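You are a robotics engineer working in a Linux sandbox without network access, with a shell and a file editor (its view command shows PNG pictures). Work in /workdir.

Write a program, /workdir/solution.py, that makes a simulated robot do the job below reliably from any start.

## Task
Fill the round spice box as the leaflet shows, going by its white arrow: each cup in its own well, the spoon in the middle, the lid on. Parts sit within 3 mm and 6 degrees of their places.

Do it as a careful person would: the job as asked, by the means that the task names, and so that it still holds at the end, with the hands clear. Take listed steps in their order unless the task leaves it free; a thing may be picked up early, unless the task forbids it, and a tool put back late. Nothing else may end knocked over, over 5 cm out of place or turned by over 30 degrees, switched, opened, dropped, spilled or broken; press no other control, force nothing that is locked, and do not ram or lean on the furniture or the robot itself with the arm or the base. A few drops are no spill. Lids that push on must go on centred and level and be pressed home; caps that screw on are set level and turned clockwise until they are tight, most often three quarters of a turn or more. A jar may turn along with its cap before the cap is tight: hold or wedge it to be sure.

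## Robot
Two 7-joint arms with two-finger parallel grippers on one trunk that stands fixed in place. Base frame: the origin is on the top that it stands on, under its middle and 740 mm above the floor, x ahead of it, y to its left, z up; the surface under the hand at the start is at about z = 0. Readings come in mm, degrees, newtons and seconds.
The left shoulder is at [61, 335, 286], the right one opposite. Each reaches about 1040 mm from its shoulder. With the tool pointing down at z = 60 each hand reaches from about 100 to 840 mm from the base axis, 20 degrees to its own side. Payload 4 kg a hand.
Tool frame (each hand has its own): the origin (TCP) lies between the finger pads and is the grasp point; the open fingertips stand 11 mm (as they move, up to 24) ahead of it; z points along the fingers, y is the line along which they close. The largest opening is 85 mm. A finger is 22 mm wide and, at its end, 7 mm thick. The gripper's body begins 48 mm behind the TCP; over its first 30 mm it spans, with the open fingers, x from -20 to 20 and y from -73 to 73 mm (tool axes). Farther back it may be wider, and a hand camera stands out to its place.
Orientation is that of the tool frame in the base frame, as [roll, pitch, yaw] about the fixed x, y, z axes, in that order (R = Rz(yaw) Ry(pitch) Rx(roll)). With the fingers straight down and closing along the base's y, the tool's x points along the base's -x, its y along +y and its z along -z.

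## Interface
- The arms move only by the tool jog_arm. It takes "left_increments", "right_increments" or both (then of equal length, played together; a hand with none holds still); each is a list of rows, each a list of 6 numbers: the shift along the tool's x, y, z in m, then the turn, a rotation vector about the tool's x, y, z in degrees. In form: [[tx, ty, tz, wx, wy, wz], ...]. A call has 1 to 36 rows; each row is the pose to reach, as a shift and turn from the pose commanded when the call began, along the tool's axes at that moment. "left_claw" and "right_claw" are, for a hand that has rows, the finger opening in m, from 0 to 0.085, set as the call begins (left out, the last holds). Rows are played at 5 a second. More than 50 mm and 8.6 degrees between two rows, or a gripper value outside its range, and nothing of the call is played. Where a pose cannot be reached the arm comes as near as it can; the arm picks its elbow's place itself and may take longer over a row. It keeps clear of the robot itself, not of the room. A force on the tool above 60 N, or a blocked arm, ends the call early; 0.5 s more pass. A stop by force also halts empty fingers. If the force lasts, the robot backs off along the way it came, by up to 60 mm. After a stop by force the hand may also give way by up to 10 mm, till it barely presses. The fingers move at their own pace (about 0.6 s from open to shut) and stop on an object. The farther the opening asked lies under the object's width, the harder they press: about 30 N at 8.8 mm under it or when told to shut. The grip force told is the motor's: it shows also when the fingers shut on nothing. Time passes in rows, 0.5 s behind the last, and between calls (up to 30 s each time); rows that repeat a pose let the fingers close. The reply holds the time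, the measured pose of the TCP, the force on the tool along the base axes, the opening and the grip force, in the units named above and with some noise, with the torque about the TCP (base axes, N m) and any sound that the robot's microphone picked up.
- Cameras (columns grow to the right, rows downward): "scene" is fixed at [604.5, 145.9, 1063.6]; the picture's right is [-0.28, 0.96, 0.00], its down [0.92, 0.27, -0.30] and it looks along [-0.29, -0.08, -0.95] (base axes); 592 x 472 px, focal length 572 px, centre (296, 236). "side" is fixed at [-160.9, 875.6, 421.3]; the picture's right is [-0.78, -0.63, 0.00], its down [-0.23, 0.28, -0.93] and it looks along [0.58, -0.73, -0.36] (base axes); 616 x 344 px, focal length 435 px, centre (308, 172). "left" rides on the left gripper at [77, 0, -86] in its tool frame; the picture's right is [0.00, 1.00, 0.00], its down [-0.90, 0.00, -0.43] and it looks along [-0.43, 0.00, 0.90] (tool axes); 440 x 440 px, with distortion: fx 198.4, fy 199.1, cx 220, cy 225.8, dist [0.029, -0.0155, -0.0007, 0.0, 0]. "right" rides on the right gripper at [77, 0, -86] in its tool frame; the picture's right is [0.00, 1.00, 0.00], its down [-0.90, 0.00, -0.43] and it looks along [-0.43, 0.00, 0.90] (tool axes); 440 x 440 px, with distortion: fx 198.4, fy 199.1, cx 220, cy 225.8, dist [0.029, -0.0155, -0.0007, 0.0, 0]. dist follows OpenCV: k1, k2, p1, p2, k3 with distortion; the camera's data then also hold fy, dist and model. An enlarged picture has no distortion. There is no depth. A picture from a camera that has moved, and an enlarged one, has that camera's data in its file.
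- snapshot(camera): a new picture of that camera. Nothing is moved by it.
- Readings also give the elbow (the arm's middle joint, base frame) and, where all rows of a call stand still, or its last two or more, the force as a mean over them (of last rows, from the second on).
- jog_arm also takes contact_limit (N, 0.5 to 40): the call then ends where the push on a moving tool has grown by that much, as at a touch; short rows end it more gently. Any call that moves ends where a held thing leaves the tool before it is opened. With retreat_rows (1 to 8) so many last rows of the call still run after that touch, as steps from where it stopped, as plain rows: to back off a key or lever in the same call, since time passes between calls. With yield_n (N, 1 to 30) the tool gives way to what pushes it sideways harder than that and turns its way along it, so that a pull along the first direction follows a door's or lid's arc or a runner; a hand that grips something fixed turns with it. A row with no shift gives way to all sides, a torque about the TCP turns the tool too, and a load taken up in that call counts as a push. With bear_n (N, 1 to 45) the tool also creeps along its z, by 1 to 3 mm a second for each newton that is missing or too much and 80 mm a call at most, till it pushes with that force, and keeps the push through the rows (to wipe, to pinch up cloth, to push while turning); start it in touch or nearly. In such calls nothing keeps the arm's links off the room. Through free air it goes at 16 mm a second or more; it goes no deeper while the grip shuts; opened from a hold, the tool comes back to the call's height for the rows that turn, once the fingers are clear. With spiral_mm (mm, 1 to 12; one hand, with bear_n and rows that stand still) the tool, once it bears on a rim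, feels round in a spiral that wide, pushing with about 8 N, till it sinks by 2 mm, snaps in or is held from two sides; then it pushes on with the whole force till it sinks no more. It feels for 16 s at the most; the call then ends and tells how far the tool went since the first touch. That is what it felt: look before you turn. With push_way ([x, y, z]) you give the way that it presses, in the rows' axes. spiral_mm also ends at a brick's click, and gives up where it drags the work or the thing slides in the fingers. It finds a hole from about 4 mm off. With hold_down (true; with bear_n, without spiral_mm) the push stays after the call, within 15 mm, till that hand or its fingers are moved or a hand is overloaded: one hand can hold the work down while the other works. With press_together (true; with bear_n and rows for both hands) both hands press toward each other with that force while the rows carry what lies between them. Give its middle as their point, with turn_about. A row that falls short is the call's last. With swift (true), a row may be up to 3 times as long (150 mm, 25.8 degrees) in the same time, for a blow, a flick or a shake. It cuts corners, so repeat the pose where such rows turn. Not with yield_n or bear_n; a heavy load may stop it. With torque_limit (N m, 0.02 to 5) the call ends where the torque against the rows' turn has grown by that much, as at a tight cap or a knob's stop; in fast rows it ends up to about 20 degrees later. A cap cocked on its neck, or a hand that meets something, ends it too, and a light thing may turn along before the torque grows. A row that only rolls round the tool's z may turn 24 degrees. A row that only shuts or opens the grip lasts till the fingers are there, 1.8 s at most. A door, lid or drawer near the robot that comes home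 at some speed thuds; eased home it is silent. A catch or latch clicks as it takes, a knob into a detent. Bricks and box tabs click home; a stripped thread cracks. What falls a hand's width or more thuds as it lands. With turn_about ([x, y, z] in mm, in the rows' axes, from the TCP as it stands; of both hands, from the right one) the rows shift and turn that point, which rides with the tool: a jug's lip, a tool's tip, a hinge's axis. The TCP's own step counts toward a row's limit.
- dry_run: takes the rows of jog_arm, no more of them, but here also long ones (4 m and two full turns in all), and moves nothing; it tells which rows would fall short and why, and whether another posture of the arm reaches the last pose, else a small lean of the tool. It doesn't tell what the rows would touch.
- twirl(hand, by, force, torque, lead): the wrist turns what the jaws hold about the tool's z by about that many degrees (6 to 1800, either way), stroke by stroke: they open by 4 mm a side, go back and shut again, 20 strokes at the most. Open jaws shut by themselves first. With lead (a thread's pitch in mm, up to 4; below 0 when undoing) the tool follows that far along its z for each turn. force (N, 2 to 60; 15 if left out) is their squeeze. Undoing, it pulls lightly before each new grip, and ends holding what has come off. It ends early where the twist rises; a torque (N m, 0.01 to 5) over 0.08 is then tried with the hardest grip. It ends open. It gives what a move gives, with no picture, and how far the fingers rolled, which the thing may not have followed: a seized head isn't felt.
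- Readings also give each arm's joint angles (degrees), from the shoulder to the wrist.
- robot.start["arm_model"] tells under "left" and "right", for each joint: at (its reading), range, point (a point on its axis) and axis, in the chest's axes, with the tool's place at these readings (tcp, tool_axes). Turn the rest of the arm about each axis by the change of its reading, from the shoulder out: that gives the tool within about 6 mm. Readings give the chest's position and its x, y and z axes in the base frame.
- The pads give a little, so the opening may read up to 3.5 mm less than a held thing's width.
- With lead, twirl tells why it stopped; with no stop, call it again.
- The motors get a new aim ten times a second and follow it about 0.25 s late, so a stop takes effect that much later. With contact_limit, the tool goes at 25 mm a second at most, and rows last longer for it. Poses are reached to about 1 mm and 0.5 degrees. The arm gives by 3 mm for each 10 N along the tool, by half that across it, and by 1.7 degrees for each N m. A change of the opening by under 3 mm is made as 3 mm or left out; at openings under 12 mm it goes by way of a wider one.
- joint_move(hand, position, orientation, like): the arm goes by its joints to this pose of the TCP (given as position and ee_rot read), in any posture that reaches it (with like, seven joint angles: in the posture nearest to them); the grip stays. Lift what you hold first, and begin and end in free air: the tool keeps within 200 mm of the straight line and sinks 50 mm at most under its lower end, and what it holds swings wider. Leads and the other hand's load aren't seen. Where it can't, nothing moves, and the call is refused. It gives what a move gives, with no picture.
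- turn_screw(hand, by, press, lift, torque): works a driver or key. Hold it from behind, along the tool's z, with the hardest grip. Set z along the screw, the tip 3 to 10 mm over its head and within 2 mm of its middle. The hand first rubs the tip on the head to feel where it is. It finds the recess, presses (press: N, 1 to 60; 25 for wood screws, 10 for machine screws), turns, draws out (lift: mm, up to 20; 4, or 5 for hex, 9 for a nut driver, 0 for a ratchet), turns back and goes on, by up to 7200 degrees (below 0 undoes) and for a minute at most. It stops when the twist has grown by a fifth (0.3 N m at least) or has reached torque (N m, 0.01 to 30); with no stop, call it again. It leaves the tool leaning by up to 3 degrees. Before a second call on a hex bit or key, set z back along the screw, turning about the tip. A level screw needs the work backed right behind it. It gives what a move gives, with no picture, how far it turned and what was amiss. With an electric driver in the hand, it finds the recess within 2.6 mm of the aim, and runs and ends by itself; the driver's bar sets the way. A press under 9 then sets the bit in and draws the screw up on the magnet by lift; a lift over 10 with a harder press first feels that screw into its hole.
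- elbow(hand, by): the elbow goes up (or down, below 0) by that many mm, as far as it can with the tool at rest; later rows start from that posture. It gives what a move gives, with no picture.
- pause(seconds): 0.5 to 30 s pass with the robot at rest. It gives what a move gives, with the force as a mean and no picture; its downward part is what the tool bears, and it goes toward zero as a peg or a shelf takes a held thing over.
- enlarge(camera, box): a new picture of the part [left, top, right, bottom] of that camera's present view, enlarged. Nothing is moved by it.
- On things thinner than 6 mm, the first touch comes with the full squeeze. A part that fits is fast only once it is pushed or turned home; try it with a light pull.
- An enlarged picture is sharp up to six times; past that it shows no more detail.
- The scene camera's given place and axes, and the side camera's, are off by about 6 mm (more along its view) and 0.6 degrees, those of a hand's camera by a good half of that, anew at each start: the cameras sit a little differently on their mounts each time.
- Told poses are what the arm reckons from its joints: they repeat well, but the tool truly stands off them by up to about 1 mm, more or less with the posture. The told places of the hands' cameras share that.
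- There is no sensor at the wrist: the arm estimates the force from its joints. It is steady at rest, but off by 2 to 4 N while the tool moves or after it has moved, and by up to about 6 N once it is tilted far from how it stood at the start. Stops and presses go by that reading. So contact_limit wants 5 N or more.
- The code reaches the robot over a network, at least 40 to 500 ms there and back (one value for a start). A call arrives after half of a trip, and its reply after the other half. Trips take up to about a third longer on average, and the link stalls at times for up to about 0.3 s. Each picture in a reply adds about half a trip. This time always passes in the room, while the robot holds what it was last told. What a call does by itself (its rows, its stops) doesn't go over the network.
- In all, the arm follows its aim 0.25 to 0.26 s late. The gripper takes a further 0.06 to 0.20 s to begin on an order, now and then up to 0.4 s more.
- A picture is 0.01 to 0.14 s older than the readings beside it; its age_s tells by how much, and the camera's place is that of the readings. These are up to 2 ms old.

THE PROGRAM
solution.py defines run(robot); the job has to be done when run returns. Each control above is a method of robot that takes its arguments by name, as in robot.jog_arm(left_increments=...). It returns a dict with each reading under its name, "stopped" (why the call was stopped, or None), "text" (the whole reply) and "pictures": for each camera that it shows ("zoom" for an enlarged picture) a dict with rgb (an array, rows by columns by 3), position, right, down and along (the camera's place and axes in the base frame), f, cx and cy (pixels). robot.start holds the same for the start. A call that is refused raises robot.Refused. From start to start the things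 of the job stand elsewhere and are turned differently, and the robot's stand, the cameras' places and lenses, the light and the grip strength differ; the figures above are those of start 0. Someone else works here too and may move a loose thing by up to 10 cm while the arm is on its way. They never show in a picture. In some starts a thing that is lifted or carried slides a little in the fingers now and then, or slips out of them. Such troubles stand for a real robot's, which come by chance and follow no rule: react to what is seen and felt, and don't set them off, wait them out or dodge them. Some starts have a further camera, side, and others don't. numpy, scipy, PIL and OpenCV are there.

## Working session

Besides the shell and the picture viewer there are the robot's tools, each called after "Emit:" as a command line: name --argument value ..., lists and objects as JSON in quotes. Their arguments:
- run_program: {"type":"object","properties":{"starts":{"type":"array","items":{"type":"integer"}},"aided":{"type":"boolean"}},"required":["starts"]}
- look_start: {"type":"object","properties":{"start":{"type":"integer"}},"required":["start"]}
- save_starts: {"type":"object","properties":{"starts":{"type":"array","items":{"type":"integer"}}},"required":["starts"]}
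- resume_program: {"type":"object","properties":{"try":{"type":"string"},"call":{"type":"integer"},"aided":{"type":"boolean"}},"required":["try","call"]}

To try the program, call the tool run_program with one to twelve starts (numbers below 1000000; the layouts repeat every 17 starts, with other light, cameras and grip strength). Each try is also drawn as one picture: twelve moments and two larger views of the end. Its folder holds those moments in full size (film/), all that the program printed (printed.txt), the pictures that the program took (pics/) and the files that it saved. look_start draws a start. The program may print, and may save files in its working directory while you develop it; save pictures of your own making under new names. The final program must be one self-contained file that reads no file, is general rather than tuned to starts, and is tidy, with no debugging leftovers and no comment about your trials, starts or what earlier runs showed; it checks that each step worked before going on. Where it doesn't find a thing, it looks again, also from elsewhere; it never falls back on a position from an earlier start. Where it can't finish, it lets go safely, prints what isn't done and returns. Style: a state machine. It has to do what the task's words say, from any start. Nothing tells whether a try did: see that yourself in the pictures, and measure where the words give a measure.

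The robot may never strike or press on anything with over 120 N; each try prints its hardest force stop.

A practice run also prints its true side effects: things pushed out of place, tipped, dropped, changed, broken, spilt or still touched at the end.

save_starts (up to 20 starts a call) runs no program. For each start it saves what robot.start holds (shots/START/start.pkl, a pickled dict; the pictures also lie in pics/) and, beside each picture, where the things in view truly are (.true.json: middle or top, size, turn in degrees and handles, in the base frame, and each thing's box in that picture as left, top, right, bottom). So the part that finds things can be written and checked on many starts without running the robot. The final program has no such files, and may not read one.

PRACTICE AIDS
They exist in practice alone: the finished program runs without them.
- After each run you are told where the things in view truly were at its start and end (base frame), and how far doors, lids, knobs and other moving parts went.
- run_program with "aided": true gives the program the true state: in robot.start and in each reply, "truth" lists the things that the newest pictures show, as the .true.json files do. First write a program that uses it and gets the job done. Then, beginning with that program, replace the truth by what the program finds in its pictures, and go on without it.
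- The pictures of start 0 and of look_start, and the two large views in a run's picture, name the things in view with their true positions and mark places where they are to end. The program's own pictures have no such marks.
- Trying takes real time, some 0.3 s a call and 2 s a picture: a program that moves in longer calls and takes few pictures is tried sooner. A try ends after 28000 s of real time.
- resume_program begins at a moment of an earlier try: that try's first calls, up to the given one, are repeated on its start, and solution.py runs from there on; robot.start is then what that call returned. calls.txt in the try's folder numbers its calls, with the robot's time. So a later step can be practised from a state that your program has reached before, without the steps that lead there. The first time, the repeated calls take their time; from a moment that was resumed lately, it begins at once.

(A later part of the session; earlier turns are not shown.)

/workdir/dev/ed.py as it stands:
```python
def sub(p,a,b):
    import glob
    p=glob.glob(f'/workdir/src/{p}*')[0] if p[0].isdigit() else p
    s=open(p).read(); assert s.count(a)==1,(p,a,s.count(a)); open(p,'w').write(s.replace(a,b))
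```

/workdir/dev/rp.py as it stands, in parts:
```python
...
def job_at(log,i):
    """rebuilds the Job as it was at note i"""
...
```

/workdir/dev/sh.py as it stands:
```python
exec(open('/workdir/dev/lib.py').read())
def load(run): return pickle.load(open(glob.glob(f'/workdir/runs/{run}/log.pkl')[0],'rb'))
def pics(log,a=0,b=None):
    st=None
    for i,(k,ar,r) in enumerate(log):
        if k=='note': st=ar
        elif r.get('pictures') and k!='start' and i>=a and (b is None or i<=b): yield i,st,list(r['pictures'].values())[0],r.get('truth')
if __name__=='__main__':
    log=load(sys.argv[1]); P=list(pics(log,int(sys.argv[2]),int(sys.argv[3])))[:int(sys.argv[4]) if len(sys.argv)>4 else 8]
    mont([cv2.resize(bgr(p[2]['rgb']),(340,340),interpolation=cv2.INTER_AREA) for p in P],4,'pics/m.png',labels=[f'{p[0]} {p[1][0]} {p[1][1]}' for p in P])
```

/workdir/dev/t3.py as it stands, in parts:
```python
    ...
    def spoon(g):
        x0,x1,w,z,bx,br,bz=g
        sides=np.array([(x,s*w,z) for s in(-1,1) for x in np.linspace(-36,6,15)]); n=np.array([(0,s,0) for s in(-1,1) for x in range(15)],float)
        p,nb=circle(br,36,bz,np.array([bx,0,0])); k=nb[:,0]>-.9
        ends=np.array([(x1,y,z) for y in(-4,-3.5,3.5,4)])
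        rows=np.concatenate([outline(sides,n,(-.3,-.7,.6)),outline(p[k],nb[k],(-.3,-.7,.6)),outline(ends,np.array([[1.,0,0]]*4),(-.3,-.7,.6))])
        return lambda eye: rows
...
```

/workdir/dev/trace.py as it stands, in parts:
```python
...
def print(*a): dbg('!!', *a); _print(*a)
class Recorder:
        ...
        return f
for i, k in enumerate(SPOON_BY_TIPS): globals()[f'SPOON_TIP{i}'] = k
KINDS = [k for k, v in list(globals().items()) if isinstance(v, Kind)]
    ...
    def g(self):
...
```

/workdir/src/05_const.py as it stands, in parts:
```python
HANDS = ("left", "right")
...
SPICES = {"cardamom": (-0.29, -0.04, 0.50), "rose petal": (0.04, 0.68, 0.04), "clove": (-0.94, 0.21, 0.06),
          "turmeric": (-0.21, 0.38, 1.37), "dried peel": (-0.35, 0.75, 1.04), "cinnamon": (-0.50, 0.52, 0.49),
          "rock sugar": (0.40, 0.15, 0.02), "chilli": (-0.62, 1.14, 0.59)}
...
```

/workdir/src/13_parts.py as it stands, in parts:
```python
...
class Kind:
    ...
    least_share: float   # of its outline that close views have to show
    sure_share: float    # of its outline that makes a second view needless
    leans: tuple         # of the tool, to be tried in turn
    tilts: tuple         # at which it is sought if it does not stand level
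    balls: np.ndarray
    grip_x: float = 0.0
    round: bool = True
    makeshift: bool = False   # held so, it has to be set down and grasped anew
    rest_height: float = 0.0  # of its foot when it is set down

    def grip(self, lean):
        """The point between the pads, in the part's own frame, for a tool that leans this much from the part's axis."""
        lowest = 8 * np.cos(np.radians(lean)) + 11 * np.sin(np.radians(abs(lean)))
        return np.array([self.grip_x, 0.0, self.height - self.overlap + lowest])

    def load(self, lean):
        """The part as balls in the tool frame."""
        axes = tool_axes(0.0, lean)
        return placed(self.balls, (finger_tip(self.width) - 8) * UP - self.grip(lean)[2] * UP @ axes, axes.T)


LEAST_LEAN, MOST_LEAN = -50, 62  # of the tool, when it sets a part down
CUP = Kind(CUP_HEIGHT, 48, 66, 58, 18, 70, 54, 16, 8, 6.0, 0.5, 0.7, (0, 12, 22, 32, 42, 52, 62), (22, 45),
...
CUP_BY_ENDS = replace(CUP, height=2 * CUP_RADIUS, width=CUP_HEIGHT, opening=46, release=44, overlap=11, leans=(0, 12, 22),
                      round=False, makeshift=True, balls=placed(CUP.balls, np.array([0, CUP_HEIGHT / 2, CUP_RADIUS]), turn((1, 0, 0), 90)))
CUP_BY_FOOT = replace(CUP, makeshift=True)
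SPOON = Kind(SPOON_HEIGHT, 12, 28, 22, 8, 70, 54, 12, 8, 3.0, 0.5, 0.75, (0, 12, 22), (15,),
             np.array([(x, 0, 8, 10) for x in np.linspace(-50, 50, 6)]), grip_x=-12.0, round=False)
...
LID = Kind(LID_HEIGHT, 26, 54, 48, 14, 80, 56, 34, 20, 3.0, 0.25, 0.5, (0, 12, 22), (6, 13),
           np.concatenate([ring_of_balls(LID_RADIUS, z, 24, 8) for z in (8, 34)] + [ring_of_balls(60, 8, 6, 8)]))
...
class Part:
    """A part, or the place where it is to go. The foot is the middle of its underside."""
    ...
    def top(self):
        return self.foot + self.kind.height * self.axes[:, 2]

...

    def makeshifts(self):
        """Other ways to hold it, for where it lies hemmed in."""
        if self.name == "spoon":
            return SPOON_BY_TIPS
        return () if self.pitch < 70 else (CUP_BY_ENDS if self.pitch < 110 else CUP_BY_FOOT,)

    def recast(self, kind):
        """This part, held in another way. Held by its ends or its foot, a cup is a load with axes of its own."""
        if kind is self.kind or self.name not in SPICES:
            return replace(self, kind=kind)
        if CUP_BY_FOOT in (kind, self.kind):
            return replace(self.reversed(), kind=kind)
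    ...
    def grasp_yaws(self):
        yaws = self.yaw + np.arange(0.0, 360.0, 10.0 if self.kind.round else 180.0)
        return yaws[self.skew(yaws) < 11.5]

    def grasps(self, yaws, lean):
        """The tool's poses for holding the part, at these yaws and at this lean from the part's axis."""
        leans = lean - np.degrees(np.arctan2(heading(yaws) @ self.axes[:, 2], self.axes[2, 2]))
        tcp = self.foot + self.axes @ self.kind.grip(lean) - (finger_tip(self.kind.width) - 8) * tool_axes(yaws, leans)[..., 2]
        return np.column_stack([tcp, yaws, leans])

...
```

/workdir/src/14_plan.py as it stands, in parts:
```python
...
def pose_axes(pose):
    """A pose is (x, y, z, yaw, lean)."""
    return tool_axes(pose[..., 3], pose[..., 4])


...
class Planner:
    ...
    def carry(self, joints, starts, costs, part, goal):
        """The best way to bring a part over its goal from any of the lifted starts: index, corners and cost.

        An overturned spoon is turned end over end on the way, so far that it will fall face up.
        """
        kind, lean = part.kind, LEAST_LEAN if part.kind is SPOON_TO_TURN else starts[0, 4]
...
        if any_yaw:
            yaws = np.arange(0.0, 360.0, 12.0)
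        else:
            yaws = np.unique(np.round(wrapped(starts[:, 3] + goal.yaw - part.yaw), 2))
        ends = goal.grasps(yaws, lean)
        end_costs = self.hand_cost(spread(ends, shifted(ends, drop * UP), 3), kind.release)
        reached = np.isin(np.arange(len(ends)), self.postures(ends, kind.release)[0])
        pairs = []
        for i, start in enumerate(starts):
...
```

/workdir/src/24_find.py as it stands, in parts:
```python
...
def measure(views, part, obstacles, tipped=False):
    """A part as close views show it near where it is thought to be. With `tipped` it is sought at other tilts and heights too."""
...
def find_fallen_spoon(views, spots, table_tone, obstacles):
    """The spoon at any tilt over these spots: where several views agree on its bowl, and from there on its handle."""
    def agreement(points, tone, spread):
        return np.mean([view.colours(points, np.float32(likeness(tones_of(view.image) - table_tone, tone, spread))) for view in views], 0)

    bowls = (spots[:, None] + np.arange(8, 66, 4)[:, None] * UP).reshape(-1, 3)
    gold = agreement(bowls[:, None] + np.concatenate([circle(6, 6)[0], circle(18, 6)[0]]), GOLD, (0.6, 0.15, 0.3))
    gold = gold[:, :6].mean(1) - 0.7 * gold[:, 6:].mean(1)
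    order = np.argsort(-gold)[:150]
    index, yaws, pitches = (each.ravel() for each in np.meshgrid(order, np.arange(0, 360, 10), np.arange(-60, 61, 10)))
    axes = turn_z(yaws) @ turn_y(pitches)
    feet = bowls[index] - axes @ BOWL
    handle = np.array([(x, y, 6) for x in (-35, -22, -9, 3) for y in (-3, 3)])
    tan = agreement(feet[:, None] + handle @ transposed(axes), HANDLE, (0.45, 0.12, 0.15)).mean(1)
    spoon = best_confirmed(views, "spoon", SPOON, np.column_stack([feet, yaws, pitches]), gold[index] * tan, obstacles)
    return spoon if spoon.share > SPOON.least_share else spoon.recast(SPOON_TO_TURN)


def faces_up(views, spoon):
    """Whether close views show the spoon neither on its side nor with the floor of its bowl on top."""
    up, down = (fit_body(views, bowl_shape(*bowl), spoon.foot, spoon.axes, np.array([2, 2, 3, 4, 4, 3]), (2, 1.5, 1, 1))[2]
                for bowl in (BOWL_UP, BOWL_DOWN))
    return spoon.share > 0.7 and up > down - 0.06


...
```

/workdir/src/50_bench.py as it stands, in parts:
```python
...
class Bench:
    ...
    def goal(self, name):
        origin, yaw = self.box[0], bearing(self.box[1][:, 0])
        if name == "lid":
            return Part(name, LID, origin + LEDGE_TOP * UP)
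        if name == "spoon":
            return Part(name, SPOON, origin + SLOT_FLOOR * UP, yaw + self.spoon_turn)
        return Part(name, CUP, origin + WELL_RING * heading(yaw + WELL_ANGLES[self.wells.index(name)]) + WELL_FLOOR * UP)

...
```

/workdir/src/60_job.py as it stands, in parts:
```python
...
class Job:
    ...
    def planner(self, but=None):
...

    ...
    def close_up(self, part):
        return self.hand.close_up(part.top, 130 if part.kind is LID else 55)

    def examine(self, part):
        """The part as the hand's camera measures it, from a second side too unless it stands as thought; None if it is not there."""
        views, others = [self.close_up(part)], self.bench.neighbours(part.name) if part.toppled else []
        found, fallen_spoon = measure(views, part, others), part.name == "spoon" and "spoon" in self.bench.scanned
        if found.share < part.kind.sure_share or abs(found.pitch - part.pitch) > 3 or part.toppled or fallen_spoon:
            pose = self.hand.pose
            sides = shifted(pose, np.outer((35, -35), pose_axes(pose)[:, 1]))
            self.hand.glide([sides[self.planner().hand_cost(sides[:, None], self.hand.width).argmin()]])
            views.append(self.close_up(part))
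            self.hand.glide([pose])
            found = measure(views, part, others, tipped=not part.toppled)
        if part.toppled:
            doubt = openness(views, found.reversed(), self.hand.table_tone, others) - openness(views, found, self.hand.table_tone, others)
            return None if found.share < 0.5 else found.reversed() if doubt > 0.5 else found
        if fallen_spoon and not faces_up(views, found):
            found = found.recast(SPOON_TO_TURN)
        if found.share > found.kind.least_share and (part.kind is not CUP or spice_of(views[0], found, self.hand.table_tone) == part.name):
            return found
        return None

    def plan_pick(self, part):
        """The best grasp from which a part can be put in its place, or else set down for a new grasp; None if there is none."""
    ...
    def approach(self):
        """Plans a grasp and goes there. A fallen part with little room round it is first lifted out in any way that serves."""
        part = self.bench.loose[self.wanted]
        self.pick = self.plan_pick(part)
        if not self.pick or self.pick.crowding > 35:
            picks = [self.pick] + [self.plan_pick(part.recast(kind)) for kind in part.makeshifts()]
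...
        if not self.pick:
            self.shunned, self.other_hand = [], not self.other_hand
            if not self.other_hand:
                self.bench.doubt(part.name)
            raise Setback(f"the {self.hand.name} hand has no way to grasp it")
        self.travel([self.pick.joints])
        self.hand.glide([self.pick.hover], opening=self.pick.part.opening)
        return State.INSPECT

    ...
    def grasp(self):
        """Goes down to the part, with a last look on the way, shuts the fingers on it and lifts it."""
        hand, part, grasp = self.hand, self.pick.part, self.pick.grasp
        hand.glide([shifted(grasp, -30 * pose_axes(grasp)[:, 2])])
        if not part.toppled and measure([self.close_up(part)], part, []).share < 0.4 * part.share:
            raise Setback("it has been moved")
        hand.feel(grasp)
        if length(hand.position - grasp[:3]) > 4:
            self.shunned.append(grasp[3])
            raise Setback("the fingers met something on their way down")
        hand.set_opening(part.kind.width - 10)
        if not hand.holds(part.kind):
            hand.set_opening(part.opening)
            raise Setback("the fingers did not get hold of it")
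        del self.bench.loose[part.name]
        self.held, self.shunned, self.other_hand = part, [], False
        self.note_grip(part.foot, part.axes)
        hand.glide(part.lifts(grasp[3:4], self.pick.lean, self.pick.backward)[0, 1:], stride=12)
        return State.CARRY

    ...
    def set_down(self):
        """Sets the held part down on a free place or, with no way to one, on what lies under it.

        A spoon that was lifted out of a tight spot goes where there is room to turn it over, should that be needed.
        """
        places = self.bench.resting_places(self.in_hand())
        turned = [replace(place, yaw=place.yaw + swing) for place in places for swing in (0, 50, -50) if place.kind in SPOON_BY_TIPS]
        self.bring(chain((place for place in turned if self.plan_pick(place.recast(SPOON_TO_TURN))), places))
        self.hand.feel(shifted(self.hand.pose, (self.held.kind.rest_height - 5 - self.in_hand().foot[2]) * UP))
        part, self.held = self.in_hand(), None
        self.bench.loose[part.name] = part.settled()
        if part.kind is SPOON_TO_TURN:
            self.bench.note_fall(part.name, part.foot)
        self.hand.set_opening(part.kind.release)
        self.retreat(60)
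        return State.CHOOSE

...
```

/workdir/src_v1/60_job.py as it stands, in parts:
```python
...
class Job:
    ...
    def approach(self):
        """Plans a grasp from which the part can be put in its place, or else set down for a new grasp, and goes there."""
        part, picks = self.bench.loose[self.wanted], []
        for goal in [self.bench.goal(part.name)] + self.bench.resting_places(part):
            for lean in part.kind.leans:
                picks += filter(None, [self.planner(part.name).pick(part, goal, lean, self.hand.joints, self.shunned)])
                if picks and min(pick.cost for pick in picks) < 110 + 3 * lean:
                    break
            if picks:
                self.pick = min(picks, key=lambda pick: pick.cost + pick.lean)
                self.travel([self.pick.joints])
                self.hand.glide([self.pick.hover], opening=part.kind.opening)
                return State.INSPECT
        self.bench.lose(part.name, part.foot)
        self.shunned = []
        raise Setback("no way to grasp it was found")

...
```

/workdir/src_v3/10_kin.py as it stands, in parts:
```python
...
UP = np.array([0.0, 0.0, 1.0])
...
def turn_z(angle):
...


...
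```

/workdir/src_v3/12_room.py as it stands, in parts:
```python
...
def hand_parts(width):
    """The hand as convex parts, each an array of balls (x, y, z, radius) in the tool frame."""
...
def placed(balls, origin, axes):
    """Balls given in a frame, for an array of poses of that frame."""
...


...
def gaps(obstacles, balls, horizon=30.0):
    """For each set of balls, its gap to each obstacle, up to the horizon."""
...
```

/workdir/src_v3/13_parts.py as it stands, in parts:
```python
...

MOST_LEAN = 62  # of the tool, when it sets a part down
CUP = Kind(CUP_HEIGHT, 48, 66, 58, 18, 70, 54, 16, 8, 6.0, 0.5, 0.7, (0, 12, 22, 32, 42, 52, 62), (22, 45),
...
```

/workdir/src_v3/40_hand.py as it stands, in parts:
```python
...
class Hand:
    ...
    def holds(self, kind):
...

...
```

Emit:
run_program --starts '[356,357,358,359,360]' --aided true

```text
start 356: the program ran to its end; ended at 1146 s after 602 calls; force stops 0; side effects: none; picture: runs/030_start356/film.png
truly, at the start (base frame, mm): spice box middle [351.0, -74.0, 10.0], turned -91.0 degrees; turmeric cup middle [306.0, 140.0, 20.0], turned -90.0 degrees; clove cup middle [470.0, 304.0, 20.0], turned -90.0 degrees; rose petal cup middle [179.0, 394.0, 16.0], turned 9.0 degrees; cardamom cup middle [348.0, 310.0, 20.0], turned -117.0 degrees; chilli cup middle [466.0, 233.0, 20.0], turned -171.0 degrees; rock sugar cup middle [306.0, 222.0, 20.0], turned -90.0 degrees; cinnamon cup middle [388.0, 140.0, 20.0], turned -90.0 degrees; dried peel cup middle [470.0, 140.0, 20.0], turned -90.0 degrees; spice spoon middle [388.0, 222.0, 18.0], turned -90.0 degrees; clear lid middle [388.0, -318.0, 31.0], turned -90.0 degrees; spice box leaflet middle [620.0, -48.0, 133.0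], turned -90.0 degrees; cup tray middle [388.0, 222.0, 7.0], turned -90.0 degrees; napkin middle [315.0, 443.0, 20.0], its own corners [[324.0, 457.0, 1.0], [218.0, 387.0, 3.0], [215.0, 483.0, 8.0], [319.0, 418.0, 54.0]], 19% lying open
truly, at the end (base frame, mm): spice box middle [351.0, -74.0, 10.0], turned -91.0 degrees; turmeric cup middle [379.0, -147.0, 24.0], turned -91.0 degrees; clove cup middle [422.0, -106.0, 24.0], turned -121.0 degrees; rose petal cup middle [423.0, -46.0, 24.0], turned -85.0 degrees; cardamom cup middle [381.0, -3.0, 24.0], turned -155.0 degrees; chilli cup middle [322.0, -2.0, 24.0], turned -177.0 degrees; rock sugar cup middle [279.0, -43.0, 24.0], turned -152.0 degrees; cinnamon cup middle [278.0, -103.0, 24.0], turned 174.0 degrees; dried peel cup middle [319.0, -146.0, 24.0], turned -130.0 degrees; spice spoon middle [351.0, -75.0, 22.0], turned -91.0 degrees; clear lid middle [351.0, -74.0, 43.0], turned -48.0 degrees; napkin middle [315.0, 443.0, 20.0], its own corners [[324.0, 457.0, 1.0], [218.0, 387.0, 3.0], [215.0, 483.0, 8.0], [319.0, 418.0, 54.0]], 19% lying open; cup tray middle [388.0, 222.0, 7.0], turned -90.0 degrees
spoon: DROP1 to [402, 62, 15] r 147 tilt 17
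spoon: DROP2 to [396, 57, 16] r 139 tilt 21
spoon: DROP3 to [412, 56, 14] r 144 tilt 161
set down SPOON_TO_TURN [569, 331, 7] r 460 tilt 0
spoon: stopped in row 7 (left hand): the held thing left the tool; the commanded pose is now the measured one
spoon: DROP5 to [391, 9, 47] r 101 tilt 0
spoon: DROP6 to [348, 57, 17] r 131 tilt 157
set down SPOON_TIP1 [182, 99, 7] r 242 tilt 180
set down SPOON_TO_TURN [220, 107, 7] r 223 tilt 0
end spoon [351, -75, 22] r 1 tilt 0
The box is filled and its lid is on.

start 357: the program ran to its end; ended at 1748 s after 749 calls; force stops 0; side effects: none; picture: runs/030_start357/film.png
truly, at the start (base frame, mm): spice box middle [373.0, 42.0, 10.0], turned -86.0 degrees; turmeric cup middle [195.0, 197.0, 16.0], turned 13.0 degrees; clove cup middle [485.0, 387.0, 20.0], turned 96.0 degrees; rose petal cup middle [142.0, 451.0, 16.0], turned 94.0 degrees; cardamom cup middle [388.0, 404.0, 20.0], turned -90.0 degrees; chilli cup middle [470.0, 322.0, 20.0], turned -90.0 degrees; rock sugar cup middle [306.0, 360.0, 20.0], turned -74.0 degrees; cinnamon cup middle [388.0, 240.0, 20.0], turned -90.0 degrees; dried peel cup middle [478.0, 256.0, 20.0], turned -104.0 degrees; spice spoon middle [388.0, 322.0, 18.0], turned -90.0 degrees; clear lid middle [388.0, -218.0, 31.0], turned -90.0 degrees; napkin middle [315.0, 543.0, 20.0], its own corners [[324.0, 557.0, 1.0], [218.0, 487.0, 3.0], [215.0, 583.0, 8.0], [319.0, 518.0, 54.0]], 19% lying open; cup tray middle [388.0, 322.0, 7.0], turned -90.0 degrees; spice box leaflet middle [631.0, 76.0, 133.0], turned -89.0 degrees
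truly, at the end (base frame, mm): spice box middle [373.0, 42.0, 10.0], turned -86.0 degrees; turmeric cup middle [408.0, -28.0, 24.0], turned 89.0 degrees; clove cup middle [447.0, 17.0, 24.0], turned 79.0 degrees; rose petal cup middle [444.0, 76.0, 24.0], turned -6.0 degrees; cardamom cup middle [398.0, 116.0, 24.0], turned -140.0 degrees; chilli cup middle [339.0, 111.0, 24.0], turned -106.0 degrees; rock sugar cup middle [299.0, 66.0, 24.0], turned -123.0 degrees; cinnamon cup middle [304.0, 7.0, 24.0], turned -174.0 degrees; dried peel cup middle [348.0, -31.0, 24.0], turned -152.0 degrees; spice spoon middle [153.0, 123.0, 10.0], turned -130.0 degrees; clear lid middle [389.0, -219.0, 31.0], turned -90.0 degrees; napkin middle [315.0, 543.0, 20.0], its own corners [[324.0, 557.0, 1.0], [218.0, 487.0, 3.0], [215.0, 583.0, 8.0], [319.0, 518.0, 54.0]], 19% lying open; cup tray middle [388.0, 322.0, 7.0], turned -90.0 degrees
rock sugar: it has been moved
spoon: DROP1 to [445, 162, 7] r 139 tilt 0
set down SPOON_TIP2 [150, 100, 7] r 231 tilt 0
spoon: DROP2 to [450, 186, 14] r 163 tilt 90
set down SPOON_TIP1 [149, -81, 10] r 256 tilt 90
set down SPOON_TO_TURN [192, -121, 10] r 245 tilt 90
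set down SPOON_TO_TURN [159, 112, 10] r 227 tilt 90
set down SPOON_TO_TURN [180, -104, 10] r 243 tilt 90
set down k [149, 70, 10] r 227 tilt 90
set down SPOON_TO_TURN [151, 64, 10] r 225 tilt 90
spoon: the left arm cannot follow its path
set down SPOON_TO_TURN [198, -85, 10] r 218 tilt 90
set down SPOON_TO_TURN [160, 99, 10] r 222 tilt 90
set down SPOON_TO_TURN [181, -105, 10] r 243 tilt 90
set down SPOON_TO_TURN [153, 123, 10] r 236 tilt 90
end spoon [153, 123, 10] r 236 tilt 90
Not done: spoon, lid

start 358: the program ran to its end; ended at 2065 s after 1104 calls; force stops 0; side effects: none; picture: runs/030_start358/film.png
truly, at the start (base frame, mm): spice box middle [365.0, 45.0, 10.0], turned -89.0 degrees; turmeric cup middle [306.0, 240.0, 20.0], turned -90.0 degrees; clove cup middle [470.0, 404.0, 20.0], turned -90.0 degrees; rose petal cup middle [207.0, 388.0, 16.0], turned -82.0 degrees; cardamom cup middle [388.0, 404.0, 20.0], turned -90.0 degrees; chilli cup middle [470.0, 322.0, 20.0], turned -90.0 degrees; rock sugar cup middle [333.0, 336.0, 20.0], turned 75.0 degrees; cinnamon cup middle [388.0, 240.0, 20.0], turned -90.0 degrees; dried peel cup middle [470.0, 240.0, 20.0], turned -90.0 degrees; spice spoon middle [388.0, 322.0, 18.0], turned -90.0 degrees; clear lid middle [376.0, -209.0, 31.0], turned -93.0 degrees; napkin middle [315.0, 543.0, 20.0], its own corners [[324.0, 557.0, 1.0], [218.0, 487.0, 3.0], [215.0, 583.0, 8.0], [319.0, 518.0, 54.0]], 19% lying open; spice box leaflet middle [620.0, 52.0, 133.0], turned -90.0 degrees; cup tray middle [388.0, 322.0, 7.0], turned -90.0 degrees
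truly, at the end (base frame, mm): spice box middle [365.0, 45.0, 10.0], turned -89.0 degrees; turmeric cup middle [396.0, -27.0, 24.0], turned -74.0 degrees; clove cup middle [438.0, 15.0, 24.0], turned -88.0 degrees; rose petal cup middle [437.0, 76.0, 24.0], turned -136.0 degrees; cardamom cup middle [395.0, 116.0, 24.0], turned -140.0 degrees; chilli cup middle [335.0, 117.0, 24.0], turned -106.0 degrees; rock sugar cup middle [293.0, 74.0, 24.0], turned -8.0 degrees; cinnamon cup middle [294.0, 14.0, 24.0], turned -174.0 degrees; dried peel cup middle [337.0, -27.0, 24.0], turned -130.0 degrees; spice spoon middle [365.0, 46.0, 22.0], turned -90.0 degrees; clear lid middle [365.0, 45.0, 43.0], turned -64.0 degrees; napkin middle [315.0, 543.0, 20.0], its own corners [[324.0, 557.0, 1.0], [218.0, 487.0, 3.0], [215.0, 583.0, 8.0], [319.0, 518.0, 54.0]], 19% lying open; cup tray middle [388.0, 322.0, 7.0], turned -90.0 degrees
spoon: DROP1 to [431, 165, 24] r 136 tilt 33
set down SPOON_TO_TURN [554, 415, 7] r 415 tilt 180
set down SPOON_TIP0 [571, 489, 7] r 489 tilt 180
set down SPOON_TO_TURN [539, 475, 7] r 463 tilt 0
spoon: DROP2 to [419, 164, 25] r 130 tilt 37
spoon: the left hand has no way to grasp it
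spoon: the right hand has no way to grasp it
set down SPOON_TO_TURN [590, 387, 7] r 409 tilt 180
set down SPOON_TIP0 [570, 460, 7] r 463 tilt 180
set down SPOON_TO_TURN [502, 509, 7] r 484 tilt 0
spoon: DROP3 to [425, 187, 13] r 154 tilt 10
spoon: DROP4 to [421, 164, 25] r 131 tilt 36
spoon: it is not where it was seen
set down SPOON_TO_TURN [586, 384, 7] r 404 tilt 180
set down SPOON_TIP0 [571, 459, 7] r 462 tilt 180
set down SPOON_TIP0 [511, 489, 7] r 467 tilt 180
set down SPOON_TO_TURN [573, 443, 7] r 449 tilt 0
spoon: DROP5 to [409, 168, 7] r 130 tilt 180
spoon: the left hand has no way to grasp it
spoon: the right hand has no way to grasp it
set down SPOON_TIP1 [570, 400, 7] r 410 tilt 180
set down SPOON_TO_TURN [562, 391, 7] r 398 tilt 0
spoon: DROP6 to [428, 186, 13] r 154 tilt 10
spoon: DROP7 to [434, 157, 17] r 131 tilt 24
set down SPOON_TIP1 [541, 490, 7] r 478 tilt 0
spoon: it does not sit well in its place
set down SPOON_TIP1 [178, -82, 7] r 226 tilt 0
end spoon [365, 46, 22] r 2 tilt 0
The box is filled and its lid is on.

start 359: the program ran to its end; ended at 1945 s after 868 calls; force stops 0; side effects: none; picture: runs/030_start359/film.png
truly, at the start (base frame, mm): spice box middle [348.0, -49.0, 10.0], turned -96.0 degrees; turmeric cup middle [116.0, 227.0, 16.0], turned 167.0 degrees; clove cup middle [470.0, 304.0, 20.0], turned -90.0 degrees; rose petal cup middle [196.0, 335.0, 16.0], turned -81.0 degrees; cardamom cup middle [399.0, 319.0, 20.0], turned 128.0 degrees; chilli cup middle [470.0, 222.0, 20.0], turned -90.0 degrees; rock sugar cup middle [306.0, 222.0, 20.0], turned -90.0 degrees; cinnamon cup middle [388.0, 140.0, 20.0], turned -90.0 degrees; dried peel cup middle [459.0, 149.0, 20.0], turned 2.0 degrees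; spice spoon middle [388.0, 222.0, 18.0], turned -90.0 degrees; clear lid middle [378.0, -313.0, 31.0], turned -95.0 degrees; spice box leaflet middle [625.0, -66.0, 133.0], turned -89.0 degrees; cup tray middle [388.0, 222.0, 7.0], turned -90.0 degrees; napkin middle [315.0, 443.0, 20.0], its own corners [[324.0, 457.0, 1.0], [218.0, 387.0, 3.0], [215.0, 483.0, 8.0], [319.0, 418.0, 54.0]], 19% lying open
truly, at the end (base frame, mm): spice box middle [348.0, -49.0, 10.0], turned -96.0 degrees; turmeric cup middle [370.0, -124.0, 24.0], turned -63.0 degrees; clove cup middle [417.0, -87.0, 24.0], turned -99.0 degrees; rose petal cup middle [424.0, -27.0, 24.0], turned -117.0 degrees; cardamom cup middle [387.0, 19.0, 24.0], turned 96.0 degrees; chilli cup middle [326.0, 25.0, 24.0], turned -139.0 degrees; rock sugar cup middle [280.0, -12.0, 24.0], turned -88.0 degrees; cinnamon cup middle [273.0, -71.0, 24.0], turned -71.0 degrees; dried peel cup middle [311.0, -117.0, 24.0], turned -43.0 degrees; spice spoon middle [398.0, 82.0, 7.0], turned -176.0 degrees; clear lid middle [378.0, -313.0, 31.0], turned -95.0 degrees; napkin middle [315.0, 443.0, 20.0], its own corners [[324.0, 457.0, 1.0], [218.0, 387.0, 3.0], [215.0, 483.0, 8.0], [319.0, 418.0, 54.0]], 19% lying open; cup tray middle [388.0, 223.0, 7.0], turned -90.0 degrees
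cardamom: stopped in row 6 (left hand): the held thing left the tool; the commanded pose is now the measured one
turmeric: it did not go all the way down
turmeric: it did not go all the way down
set down CUP [152, 99, 16] r 246 tilt 0
cinnamon: stopped in row 16 (left hand): the held thing left the tool; the commanded pose is now the measured one
spoon: DROP1 to [422, 86, 13] r 154 tilt 10
spoon: DROP2 to [416, 81, 23] r 147 tilt 7
spoon: DROP3 to [414, 78, 23] r 144 tilt 5
set down SPOON_TO_TURN [568, 314, 40] r 425 tilt 90
spoon: stopped in row 5 (left hand): the held thing left the tool; the commanded pose is now the measured one
set down SPOON_TIP0 [568, 308, 7] r 420 tilt 0
spoon: DROP4 to [389, 74, 10] r 130 tilt 90
spoon: the fingers did not get hold of it
spoon: stopped in row 6 (left hand): the held thing left the tool; the commanded pose is now the measured one
set down SPOON_TO_TURN [543, 346, 7] r 441 tilt 0
spoon: stopped in row 5 (left hand): the held thing left the tool; the commanded pose is now the measured one
spoon: DROP5 to [398, 82, 7] r 141 tilt 0
spoon: the fingers met something on their way down
spoon: the fingers met something on their way down
spoon: the left hand has no way to grasp it
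spoon: the fingers met something on their way down
spoon: the fingers met something on their way down
spoon: the right hand has no way to grasp it
spoon: the fingers met something on their way down
spoon: the fingers met something on their way down
spoon: the left hand has no way to grasp it
spoon: the fingers met something on their way down
spoon: the fingers met something on their way down
spoon: the right hand has no way to grasp it
end spoon [398, 82, 7] r 141 tilt 0
Not done: spoon, lid

start 360: the program ran to its end; ended at 1008 s after 531 calls; force stops 0; side effects: none; picture: runs/030_start360/film.png
truly, at the start (base frame, mm): spice box middle [356.0, -60.0, 10.0], turned -90.0 degrees; turmeric cup middle [294.0, 140.0, 20.0], turned -114.0 degrees; clove cup middle [470.0, 304.0, 20.0], turned -90.0 degrees; rose petal cup middle [171.0, 363.0, 16.0], turned 0.0 degrees; cardamom cup middle [356.0, 310.0, 20.0], turned 161.0 degrees; chilli cup middle [442.0, 238.0, 20.0], turned 76.0 degrees; rock sugar cup middle [306.0, 222.0, 20.0], turned -90.0 degrees; cinnamon cup middle [388.0, 140.0, 20.0], turned -90.0 degrees; dried peel cup middle [470.0, 140.0, 20.0], turned -90.0 degrees; spice spoon middle [388.0, 222.0, 18.0], turned -90.0 degrees; clear lid middle [390.0, -309.0, 31.0], turned -92.0 degrees; cup tray middle [388.0, 222.0, 7.0], turned -90.0 degrees; spice box leaflet middle [634.0, -24.0, 133.0], turned -90.0 degrees; napkin middle [315.0, 443.0, 20.0], its own corners [[324.0, 457.0, 1.0], [218.0, 387.0, 3.0], [215.0, 483.0, 8.0], [319.0, 418.0, 54.0]], 19% lying open
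truly, at the end (base frame, mm): spice box middle [356.0, -60.0, 10.0], turned -90.0 degrees; turmeric cup middle [386.0, -132.0, 24.0], turned -144.0 degrees; clove cup middle [428.0, -89.0, 24.0], turned -96.0 degrees; rose petal cup middle [428.0, -30.0, 24.0], turned -1.0 degrees; cardamom cup middle [385.0, 12.0, 24.0], turned 123.0 degrees; chilli cup middle [326.0, 13.0, 24.0], turned 80.0 degrees; rock sugar cup middle [284.0, -31.0, 24.0], turned -131.0 degrees; cinnamon cup middle [284.0, -90.0, 24.0], turned -174.0 degrees; dried peel cup middle [327.0, -133.0, 24.0], turned -130.0 degrees; spice spoon middle [403.0, 55.0, 7.0], turned 170.0 degrees; clear lid middle [390.0, -309.0, 31.0], turned -92.0 degrees; napkin middle [315.0, 443.0, 20.0], its own corners [[324.0, 457.0, 1.0], [218.0, 387.0, 3.0], [215.0, 483.0, 8.0], [319.0, 418.0, 54.0]], 19% lying open; cup tray middle [388.0, 222.0, 7.0], turned -90.0 degrees
rock sugar: stopped in row 4 (left hand): the held thing left the tool; the commanded pose is now the measured one
spoon: DROP1 to [391, 31, 46] r 98 tilt 5
spoon: DROP2 to [409, 67, 32] r 137 tilt 23
spoon: DROP3 to [403, 55, 7] r 124 tilt 0
spoon: the right hand has no way to grasp it
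spoon: the left hand has no way to grasp it
spoon: the right hand has no way to grasp it
spoon: the left hand has no way to grasp it
spoon: it is not where it was seen
spoon: the right hand has no way to grasp it
spoon: the left hand has no way to grasp it
spoon: the right hand has no way to grasp it
spoon: the left hand has no way to grasp it
spoon: it is not where it was seen
spoon: the right hand has no way to grasp it
spoon: the left hand has no way to grasp it
spoon: the left hand has no way to grasp it
spoon: the left hand has no way to grasp it
spoon: the right hand has no way to grasp it
spoon: the left hand has no way to grasp it
end spoon [403, 55, 7] r 124 tilt 0
Not done: spoon, lid
```

```bash
cd /workdir; export OMP_NUM_THREADS=1; grep -n -B9 -A3 "does not sit" runs/030_start358/out.txt | cut -c1-150; grep -n -A24 "turmeric inspect" runs/030_start359/out.txt | cut -c1-150 | head -44
```

```text
394-      fit_box at [365.3  45.7   0.1] d=[-0.3  0.7  0.1] rot=[0.  0.  0.5] share=0.96
395-      held at [365.7  42.2  54.2] d=[2.1 0.1 0. ] rot=[-0.1 -0.4  0.2]
396-1299 t=1907 cpu=0.4 spoon align 
397-1302 t=1914 cpu=0.0 spoon seat [ 0.1 -0.2 -0.6] w 12.1
398-1306 t=1917 cpu=0.0 spoon release 
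399-      fit_box at [365.2  45.5   0. ] d=[-0.1 -0.1  0. ] rot=[-0.   0.   0.1] share=0.95
400-      measure at [365.5  45.   14.5] d=[-0.   0.  -0.2] rot=[-0.2  0.   0. ] share=0.90
401-      measure at [364.7  47.6  13.8] d=[ 0.7  3.  -2.2] rot=[-3.8 -4.2  0.3] share=0.85
402-1309 t=1922 cpu=2.5 spoon verify 
403:!! spoon: it does not sit well in its place
404-1315 t=1926 cpu=1.1 spoon recover 
405-1319 t=1934 cpu=4.3 spoon approach [365.7  50.7  44.7 270.8   0. ] lean 0 SPOON_TIP1 crowd 42 cost 113
406-      measure at [365.5  46.3  12.8] d=[-0.  -0.7  0.8] rot=[-0.3  0.   0.1] share=0.80
61:145 t=251 cpu=0.5 turmeric inspect [115.4 226.5   0.1] yaw 92 pitch 0
62-      measure at [115.2 226.4   0.2] d=[-0.  -0.  -0.3] rot=[-0. -0. -0.] share=0.98
63-148 t=262 cpu=0.1 turmeric grasp 
64-154 t=272 cpu=1.0 turmeric carry 
65-      fit_box at [348.5 -48.9  -0.1] d=[ 0.3  0.  -0.1] rot=[-0.  -0.   0.3] share=0.91
66-      held at [ 373.6 -120.6   48.8] d=[-5.6 -0.2 -4.7] rot=[ 0.2  6.3 -0. ]
67-159 t=272 cpu=0.8 turmeric align 
68-!! turmeric: it did not go all the way down
69-162 t=284 cpu=0.0 turmeric seat [0.7 0.2 7.2] w 47.5
70-167 t=286 cpu=1.2 turmeric carry 
71-      fit_box at [348.5 -48.9  -0.1] d=[ 0.   0.  -0.1] rot=[ 0. -0.  0.] share=0.91
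72-      held at [ 370.7 -122.8   49.6] d=[ 0.1  0.  -0.1] rot=[-0.   0.2  0. ]
73-169 t=286 cpu=0.4 turmeric align 
74-!! turmeric: it did not go all the way down
75-172 t=297 cpu=0.0 turmeric seat [-0.2 -0.3  7.6] w 47.5
76-177 t=313 cpu=1.4 turmeric set_down 
77-!! set down CUP [152, 99, 16] r 246 tilt 0
78-186 t=320 cpu=1.8 turmeric approach [152.9  98.   38.9 479.3  12. ] lean 12 CUP crowd 5 cost 61
79-      measure at [151.9  98.8   0.6] d=[ 0.  -0.1 -0.3] rot=[-0.1 -0.  -0. ] share=1.00
80:189 t=320 cpu=0.5 turmeric inspect [151.9  98.8   0.6] yaw -74 pitch 0
81-      measure at [152.   98.5   0.2] d=[ 0.  -0.1 -0.1] rot=[-0.1 -0.  -0. ] share=1.00
82-192 t=331 cpu=0.1 turmeric grasp 
83-198 t=339 cpu=1.5 turmeric carry 
84-      fit_box at [348.4 -49.2  -0.1] d=[-0.2 -0.4 -0.1] rot=[-0. -0.  0.] share=0.88
85-      held at [ 370.1 -123.6   53.2] d=[ 0.  -0.4 -0.7] rot=[ 0.4  0.1 -0. ]
86-201 t=339 cpu=0.3 turmeric align 
87-204 t=348 cpu=0.0 turmeric seat [-0.2 -0.1 -0. ] w 47.5
88-208 t=352 cpu=0.0 turmeric release 
89-      fit_box at [348.3 -49.1  -0.1] d=[-0.   0.1 -0.1] rot=[-0.  -0.  -0.2] share=0.97
90-      measure at [ 369.9 -124.2    8.5] d=[-0.  -0.   0.1] rot=[-0. -0.  0.] share=1.00
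91-211 t=352 cpu=0.4 turmeric verify 
92-215 t=359 cpu=1.0 dried peel approach [459.6 149.3  38.5 220.    0. ] lean 0 CUP crowd 6 cost 52
93-      measure at [459.1 149.1   4.4] d=[-0.1 -0.2  0.4] rot=[-0.1 -0.  -0. ] share=1.00
94-218 t=359 cpu=0.7 dried peel inspect [459.  149.    4.4] yaw -152 pitch 0
95-      measure at [458.9 149.    4.5] d=[ 0.  -0.  -0.1] rot=[-0.1 -0.  -0. ] share=0.96
96-221 t=371 cpu=0.1 dried peel grasp 
97-227 t=383 cpu=1.2 dried peel carry 
98-      fit_box at [348.4 -49.4  -0.1] d=[ 0.1 -0.3 -0.1] rot=[-0.  -0.   0.1] share=0.87
99-      held at [ 310.2 -117.4   52.7] d=[ 0.  -0.3 -0.3] rot=[ 0.1  0.4 -0. ]
100-232 t=383 cpu=0.3 dried peel align 
101-235 t=392 cpu=0.0 dried peel seat [-0.1  0.1  0.2] w 47.5
102-239 t=397 cpu=0.0 dried peel release 
103-      fit_box at [348.5 -49.5  -0.1] d=[ 0.1 -0.  -0.1] rot=[-0.  -0.   0.1] share=0.89
104-      measure at [ 310.4 -118.     8.7] d=[-0.1 -0.1  0.2] rot=[-0.1  0.  -0. ] share=1.00
```

```bash
cd /workdir; export OMP_NUM_THREADS=1; python3 - <<'E'
exec(open('dev/ed.py').read())
sub('13','''    rest_height: float = 0.0  # of its foot when it is set down
''','''    rest_height: float = 0.0  # of its foot when it is set down
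    rest_lean: float = 0.0    # of the tool, if it is to tip the part over as it sets it down
''')
sub('13','LEAST_LEAN, MOST_LEAN = -50, 62  # of the tool','MOST_LEAN = 62  # of the tool')
sub('13','''SPOON_BY_TIPS = [replace(SPOON, opening=21, overlap=6, grip_x=x, makeshift=True) for x in (-12.0, 2.0, -31.0, -42.0)]
SPOON_TO_TURN = replace(SPOON, release=56, carry_height=95, least_share=0.3, leans=(62, 52), makeshift=True, rest_height=30.0)
''','''SPOON_ASKEW = replace(SPOON, opening=21, overlap=6, least_share=0.3, makeshift=True)
SPOON_BY_TIPS = [replace(SPOON_ASKEW, grip_x=x) for x in (-12.0, 2.0, -31.0, -42.0)]
SPOON_BY_ENDS = replace(SPOON, width=80, opening=85, release=85, overlap=9, leans=(0,), grip_x=0.0, makeshift=True,
                        rest_height=9.0, rest_lean=35.0, balls=placed(SPOON.balls, 0 * UP, turn_z(90)))
SPOON_TO_TURN = replace(SPOON, release=56, carry_height=95, leans=(62, 52), makeshift=True, rest_height=30.0, rest_lean=-50.0)
''')
sub('13','''    def makeshifts(self):
        """Other ways to hold it, for where it lies hemmed in."""
        if self.name == "spoon":
            return SPOON_BY_TIPS
        return () if self.pitch < 70 else (CUP_BY_ENDS if self.pitch < 110 else CUP_BY_FOOT,)

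    def recast(self, kind):
        """This part, held in another way. Held by its ends or its foot, a cup is a load with axes of its own."""
        if kind is self.kind or self.name not in SPICES:
            return replace(self, kind=kind)
''','''    def holds(self):
        """The ways to hold it, the best first. The others serve where it lies hemmed in."""
        if self.name == "spoon":
            by_ends = [SPOON_BY_ENDS] * bool(abs(self.pitch) < 16)
            return by_ends + SPOON_BY_TIPS if self.kind is SPOON_ASKEW else [self.kind] + SPOON_BY_TIPS + by_ends
        return [self.kind] + ([] if self.pitch < 70 else [CUP_BY_ENDS if self.pitch < 110 else CUP_BY_FOOT])

    def recast(self, kind):
        """This part, held in another way. Held by its ends or its foot, it is a load with axes of its own."""
        if kind is not self.kind and SPOON_BY_ENDS in (kind, self.kind):
            return Part(self.name, kind, self.foot, self.yaw + (90 if kind is SPOON_BY_ENDS else -90))
        if kind is self.kind or self.name not in SPICES:
            return replace(self, kind=kind)
''')
sub('14','''        An overturned spoon is turned end over end on the way, so far that it will fall face up.
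        """
        kind, lean = part.kind, LEAST_LEAN if part.kind is SPOON_TO_TURN else starts[0, 4]
        drop, any_yaw = kind.carry_height - goal.foot[2], kind.round or kind is SPOON_TO_TURN
''','''        A spoon that lies on its side or face down is tipped on the way, so far that it will fall over when it is let go.
        """
        kind, lean = part.kind, part.kind.rest_lean or starts[0, 4]
        drop, any_yaw = kind.carry_height - goal.foot[2], kind.round or kind.rest_lean
''')
sub('24','spoon.recast(SPOON_TO_TURN)','spoon.recast(SPOON_ASKEW)')
sub('24','''def faces_up(views, spoon):
    """Whether close views show the spoon neither on its side nor with the floor of its bowl on top."""
''','''def judged(views, spoon):
    """A fallen spoon, marked as askew if close views show its outline badly, or as face down if its bowl's floor is on top."""
''')
sub('24','''    return spoon.share > 0.7 and up > down - 0.06
''','''    return spoon.recast(SPOON_ASKEW if spoon.share < 0.7 else SPOON_TO_TURN if down > up + 0.06 else spoon.kind)
''')
sub('60','''        if found.share < part.kind.sure_share or abs(found.pitch - part.pitch) > 3 or part.toppled or fallen_spoon:
''','''        doubtful = found.share < part.kind.sure_share or abs(found.pitch - part.pitch) > 3
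        if doubtful or part.toppled or fallen_spoon:
''')
sub('60','tipped=not part.toppled)','tipped=doubtful and not part.toppled)')
sub('60','''        if fallen_spoon and not faces_up(views, found):
            found = found.recast(SPOON_TO_TURN)
''','''        if fallen_spoon:
            found = judged(views, found)
''')
sub('60','''        part = self.bench.loose[self.wanted]
        self.pick = self.plan_pick(part)
        if not self.pick or self.pick.crowding > 35:
            picks = [self.pick] + [self.plan_pick(part.recast(kind)) for kind in part.makeshifts()]
            self.pick = min(filter(None, picks), key=lambda pick: pick.crowding + 15 * pick.part.kind.makeshift, default=None)
''','''        part, picks = self.bench.loose[self.wanted], []
        for kind in part.holds():
            picks += filter(None, [self.plan_pick(part.recast(kind))])
            if picks and picks[-1].crowding < 35:
                break
        self.pick = min(picks, key=lambda pick: pick.crowding - 15 * (pick is picks[0]), default=None)
''')
sub('60','''        hand, part, grasp = self.hand, self.pick.part, self.pick.grasp
''','''        hand, part, grasp, seen = self.hand, self.pick.part, self.pick.grasp, self.bench.loose[self.wanted]
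''')
sub('60','if not part.toppled and measure([self.close_up(part)], part, []).share < 0.4 * part.share:','if not seen.toppled and measure([self.close_up(seen)], seen, []).share < 0.4 * seen.share:')
sub('60','''        if part.kind is SPOON_TO_TURN:
            self.bench.note_fall''','''        if part.kind.rest_lean:
            self.bench.note_fall''')
sub('dev/trace.py',"for i, k in enumerate(SPOON_BY_TIPS): globals()[f'SPOON_TIP{i}'] = k","globals().update({f'SPOON_TIP{i}': k for i, k in enumerate(SPOON_BY_TIPS)})")
E
cat > /tmp/t.py <<'E'
exec(open('/workdir/dev/rp.py').read())
globals().update({f'SPOON_TIP{i}': k for i, k in enumerate(SPOON_BY_TIPS)}); globals()['k']=SPOON_BY_TIPS[3]
names={id(v):n for n,v in list(globals().items()) if isinstance(v,Kind)}
for run,pick in (('027_start343',-1),('029_start353',3),('030_start360',-1),('030_start359',-1),('030_start357',-1),('028_start344',-1),('028_start347',-1),('028_start349',-1)):
    log=load(run)
    I=[i for i,(kk,a,r) in enumerate(log) if kk=='note' and a[0]=='approach' and a[1]=='spoon']
    j=job_at(log,I[pick]); p=j.bench.loose['spoon'].recast(SPOON); j.shunned=[]; out=[]
    for kind in p.holds():
        pk=j.plan_pick(p.recast(kind)); out.append(pk and (names[id(kind)],round(pk.crowding),round(pk.cost)))
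    print(run,p.foot,round(p.yaw),round(p.pitch),out)
E
python3 /tmp/t.py
```

```text
027_start343 [361.95  68.82   0.87] 14 0 [None, None, None, None, None, None]
029_start353 [359.49 111.97   2.1 ] -18 0 [None, None, None, None, None, ('SPOON_BY_ENDS', 35, 97)]
030_start360 [388.6   76.73  19.88] -13 0 [('SPOON', 10, 96), ('SPOON_TIP0', 7, 42), ('SPOON_TIP1', 8, 43), ('SPOON_TIP2', 6, 41), ('k', 5, 41), ('SPOON_BY_ENDS', 4, 29)]
030_start359 [394.97  82.75  37.89] 6 0 [('SPOON', 6, 88), ('SPOON_TIP0', 5, 38), ('SPOON_TIP1', 4, 38), ('SPOON_TIP2', 5, 39), ('k', 6, 40), ('SPOON_BY_ENDS', 4, 30)]
030_start357 [ 183.54 -104.58    6.19] -53 -6 [('SPOON', 9, 101), ('SPOON_TIP0', 8, 85), ('SPOON_TIP1', 7, 94), ('SPOON_TIP2', 10, 74), ('k', 11, 68), ('SPOON_BY_ENDS', 7, 118)]
028_start344 [387.75  63.36  37.99] 83 0 [('SPOON', 26, 101), ('SPOON_TIP0', 29, 109), ('SPOON_TIP1', 11, 106), ('SPOON_TIP2', 33, 98), ('k', 33, 92), ('SPOON_BY_ENDS', 38, 76)]
028_start347 [373.74  19.35  19.99] 96 0 [None, None, None, None, ('k', 47, 129), ('SPOON_BY_ENDS', 19, 78)]
028_start349 [297.18   9.39   1.98] 95 0 [None, None, ('SPOON_TIP1', 73, 142), None, None, None]
```

```bash
cd /workdir; export OMP_NUM_THREADS=1; cat > /tmp/t.py <<'E'
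exec(open('/workdir/dev/rp.py').read())
globals().update({f'SPOON_TIP{i}': k for i, k in enumerate(SPOON_BY_TIPS)}); globals()['k']=SPOON_BY_TIPS[3]
names={id(v):n for n,v in list(globals().items()) if isinstance(v,Kind)}
for run,foot,yaw in (('027_start343',(362,68.5,0),14),('030_start360',(403,55,0),-10),('030_start359',(398,82,0),4),('028_start344',(377,29,20),86)):
    log=load(run)
    I=[i for i,(kk,a,r) in enumerate(log) if kk=='note' and a[0]=='approach' and a[1]=='spoon']
    j=job_at(log,I[-1]); p=j.bench.loose['spoon']=Part('spoon',SPOON,np.array(foot,float),yaw); j.shunned=[]
    for h in HANDS:
        j.hand=j.rig.hands[h]; out=[]
        for kind in p.holds():
            pk=j.plan_pick(p.recast(kind)); out.append(pk and (names[id(kind)],round(pk.crowding),round(pk.cost)))
        print(run,h,out)
    q=p.recast(SPOON_BY_ENDS); g=q.grasps(q.grasp_yaws(),0); pl=j.planner('spoon')
    G=gaps(pl.obstacles,placed(np.concatenate(hand_parts(85)),g[:,:3],pose_axes(g)))
    print(g,[[(int(i),round(r[i],1)) for i in r.argsort()[:4]] for r in G],len(pl.obstacles))
E
python3 /tmp/t.py
```

```text
027_start343 left [None, None, None, None, None, None]
027_start343 right [None, None, None, None, None, None]
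[[362.    68.5   16.99 104.     0.  ]
 [362.    68.5   16.99 284.     0.  ]] [[(26, np.float64(-1.9)), (27, np.float64(5.1)), (0, np.float64(6.1)), (11, np.float64(7.3))], [(26, np.float64(-1.9)), (27, np.float64(5.1)), (0, np.float64(6.1)), (11, np.float64(7.3))]] 34
030_start360 left [None, None, None, None, None, None]
030_start360 right [None, None, None, None, None, None]
[[403.    55.    16.99  80.     0.  ]
 [403.    55.    16.99 260.     0.  ]] [[(31, np.float64(-2.4)), (32, np.float64(5.0)), (0, np.float64(6.1)), (11, np.float64(15.3))], [(31, np.float64(-2.4)), (32, np.float64(5.0)), (0, np.float64(6.1)), (11, np.float64(15.3))]] 39
030_start359 left [('SPOON', 91, 197), ('SPOON_TIP0', 74, 126), ('SPOON_TIP1', 48, 98), None, None, ('SPOON_BY_ENDS', 45, 87)]
030_start359 right [('SPOON', 91, 203), ('SPOON_TIP0', 74, 147), ('SPOON_TIP1', 48, 117), None, None, ('SPOON_BY_ENDS', 45, 90)]
[[398.    82.    16.99  94.     0.  ]
 [398.    82.    16.99 274.     0.  ]] [[(30, np.float64(3.4)), (0, np.float64(6.1)), (31, np.float64(9.8)), (11, np.float64(12.7))], [(30, np.float64(3.4)), (0, np.float64(6.1)), (31, np.float64(9.8)), (11, np.float64(12.7))]] 38
028_start344 left [None, None, None, None, ('k', 64, 123), ('SPOON_BY_ENDS', 19, 54)]
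028_start344 right [None, None, None, None, ('k', 79, 127), ('SPOON_BY_ENDS', 19, 82)]
[[377.    29.    36.99 176.     0.  ]
 [377.    29.    36.99 356.     0.  ]] [[(31, np.float64(7.1)), (30, np.float64(13.9)), (11, np.float64(16.4)), (4, np.float64(16.5))], [(31, np.float64(7.1)), (30, np.float64(13.9)), (11, np.float64(16.4)), (4, np.float64(16.5))]] 38
```

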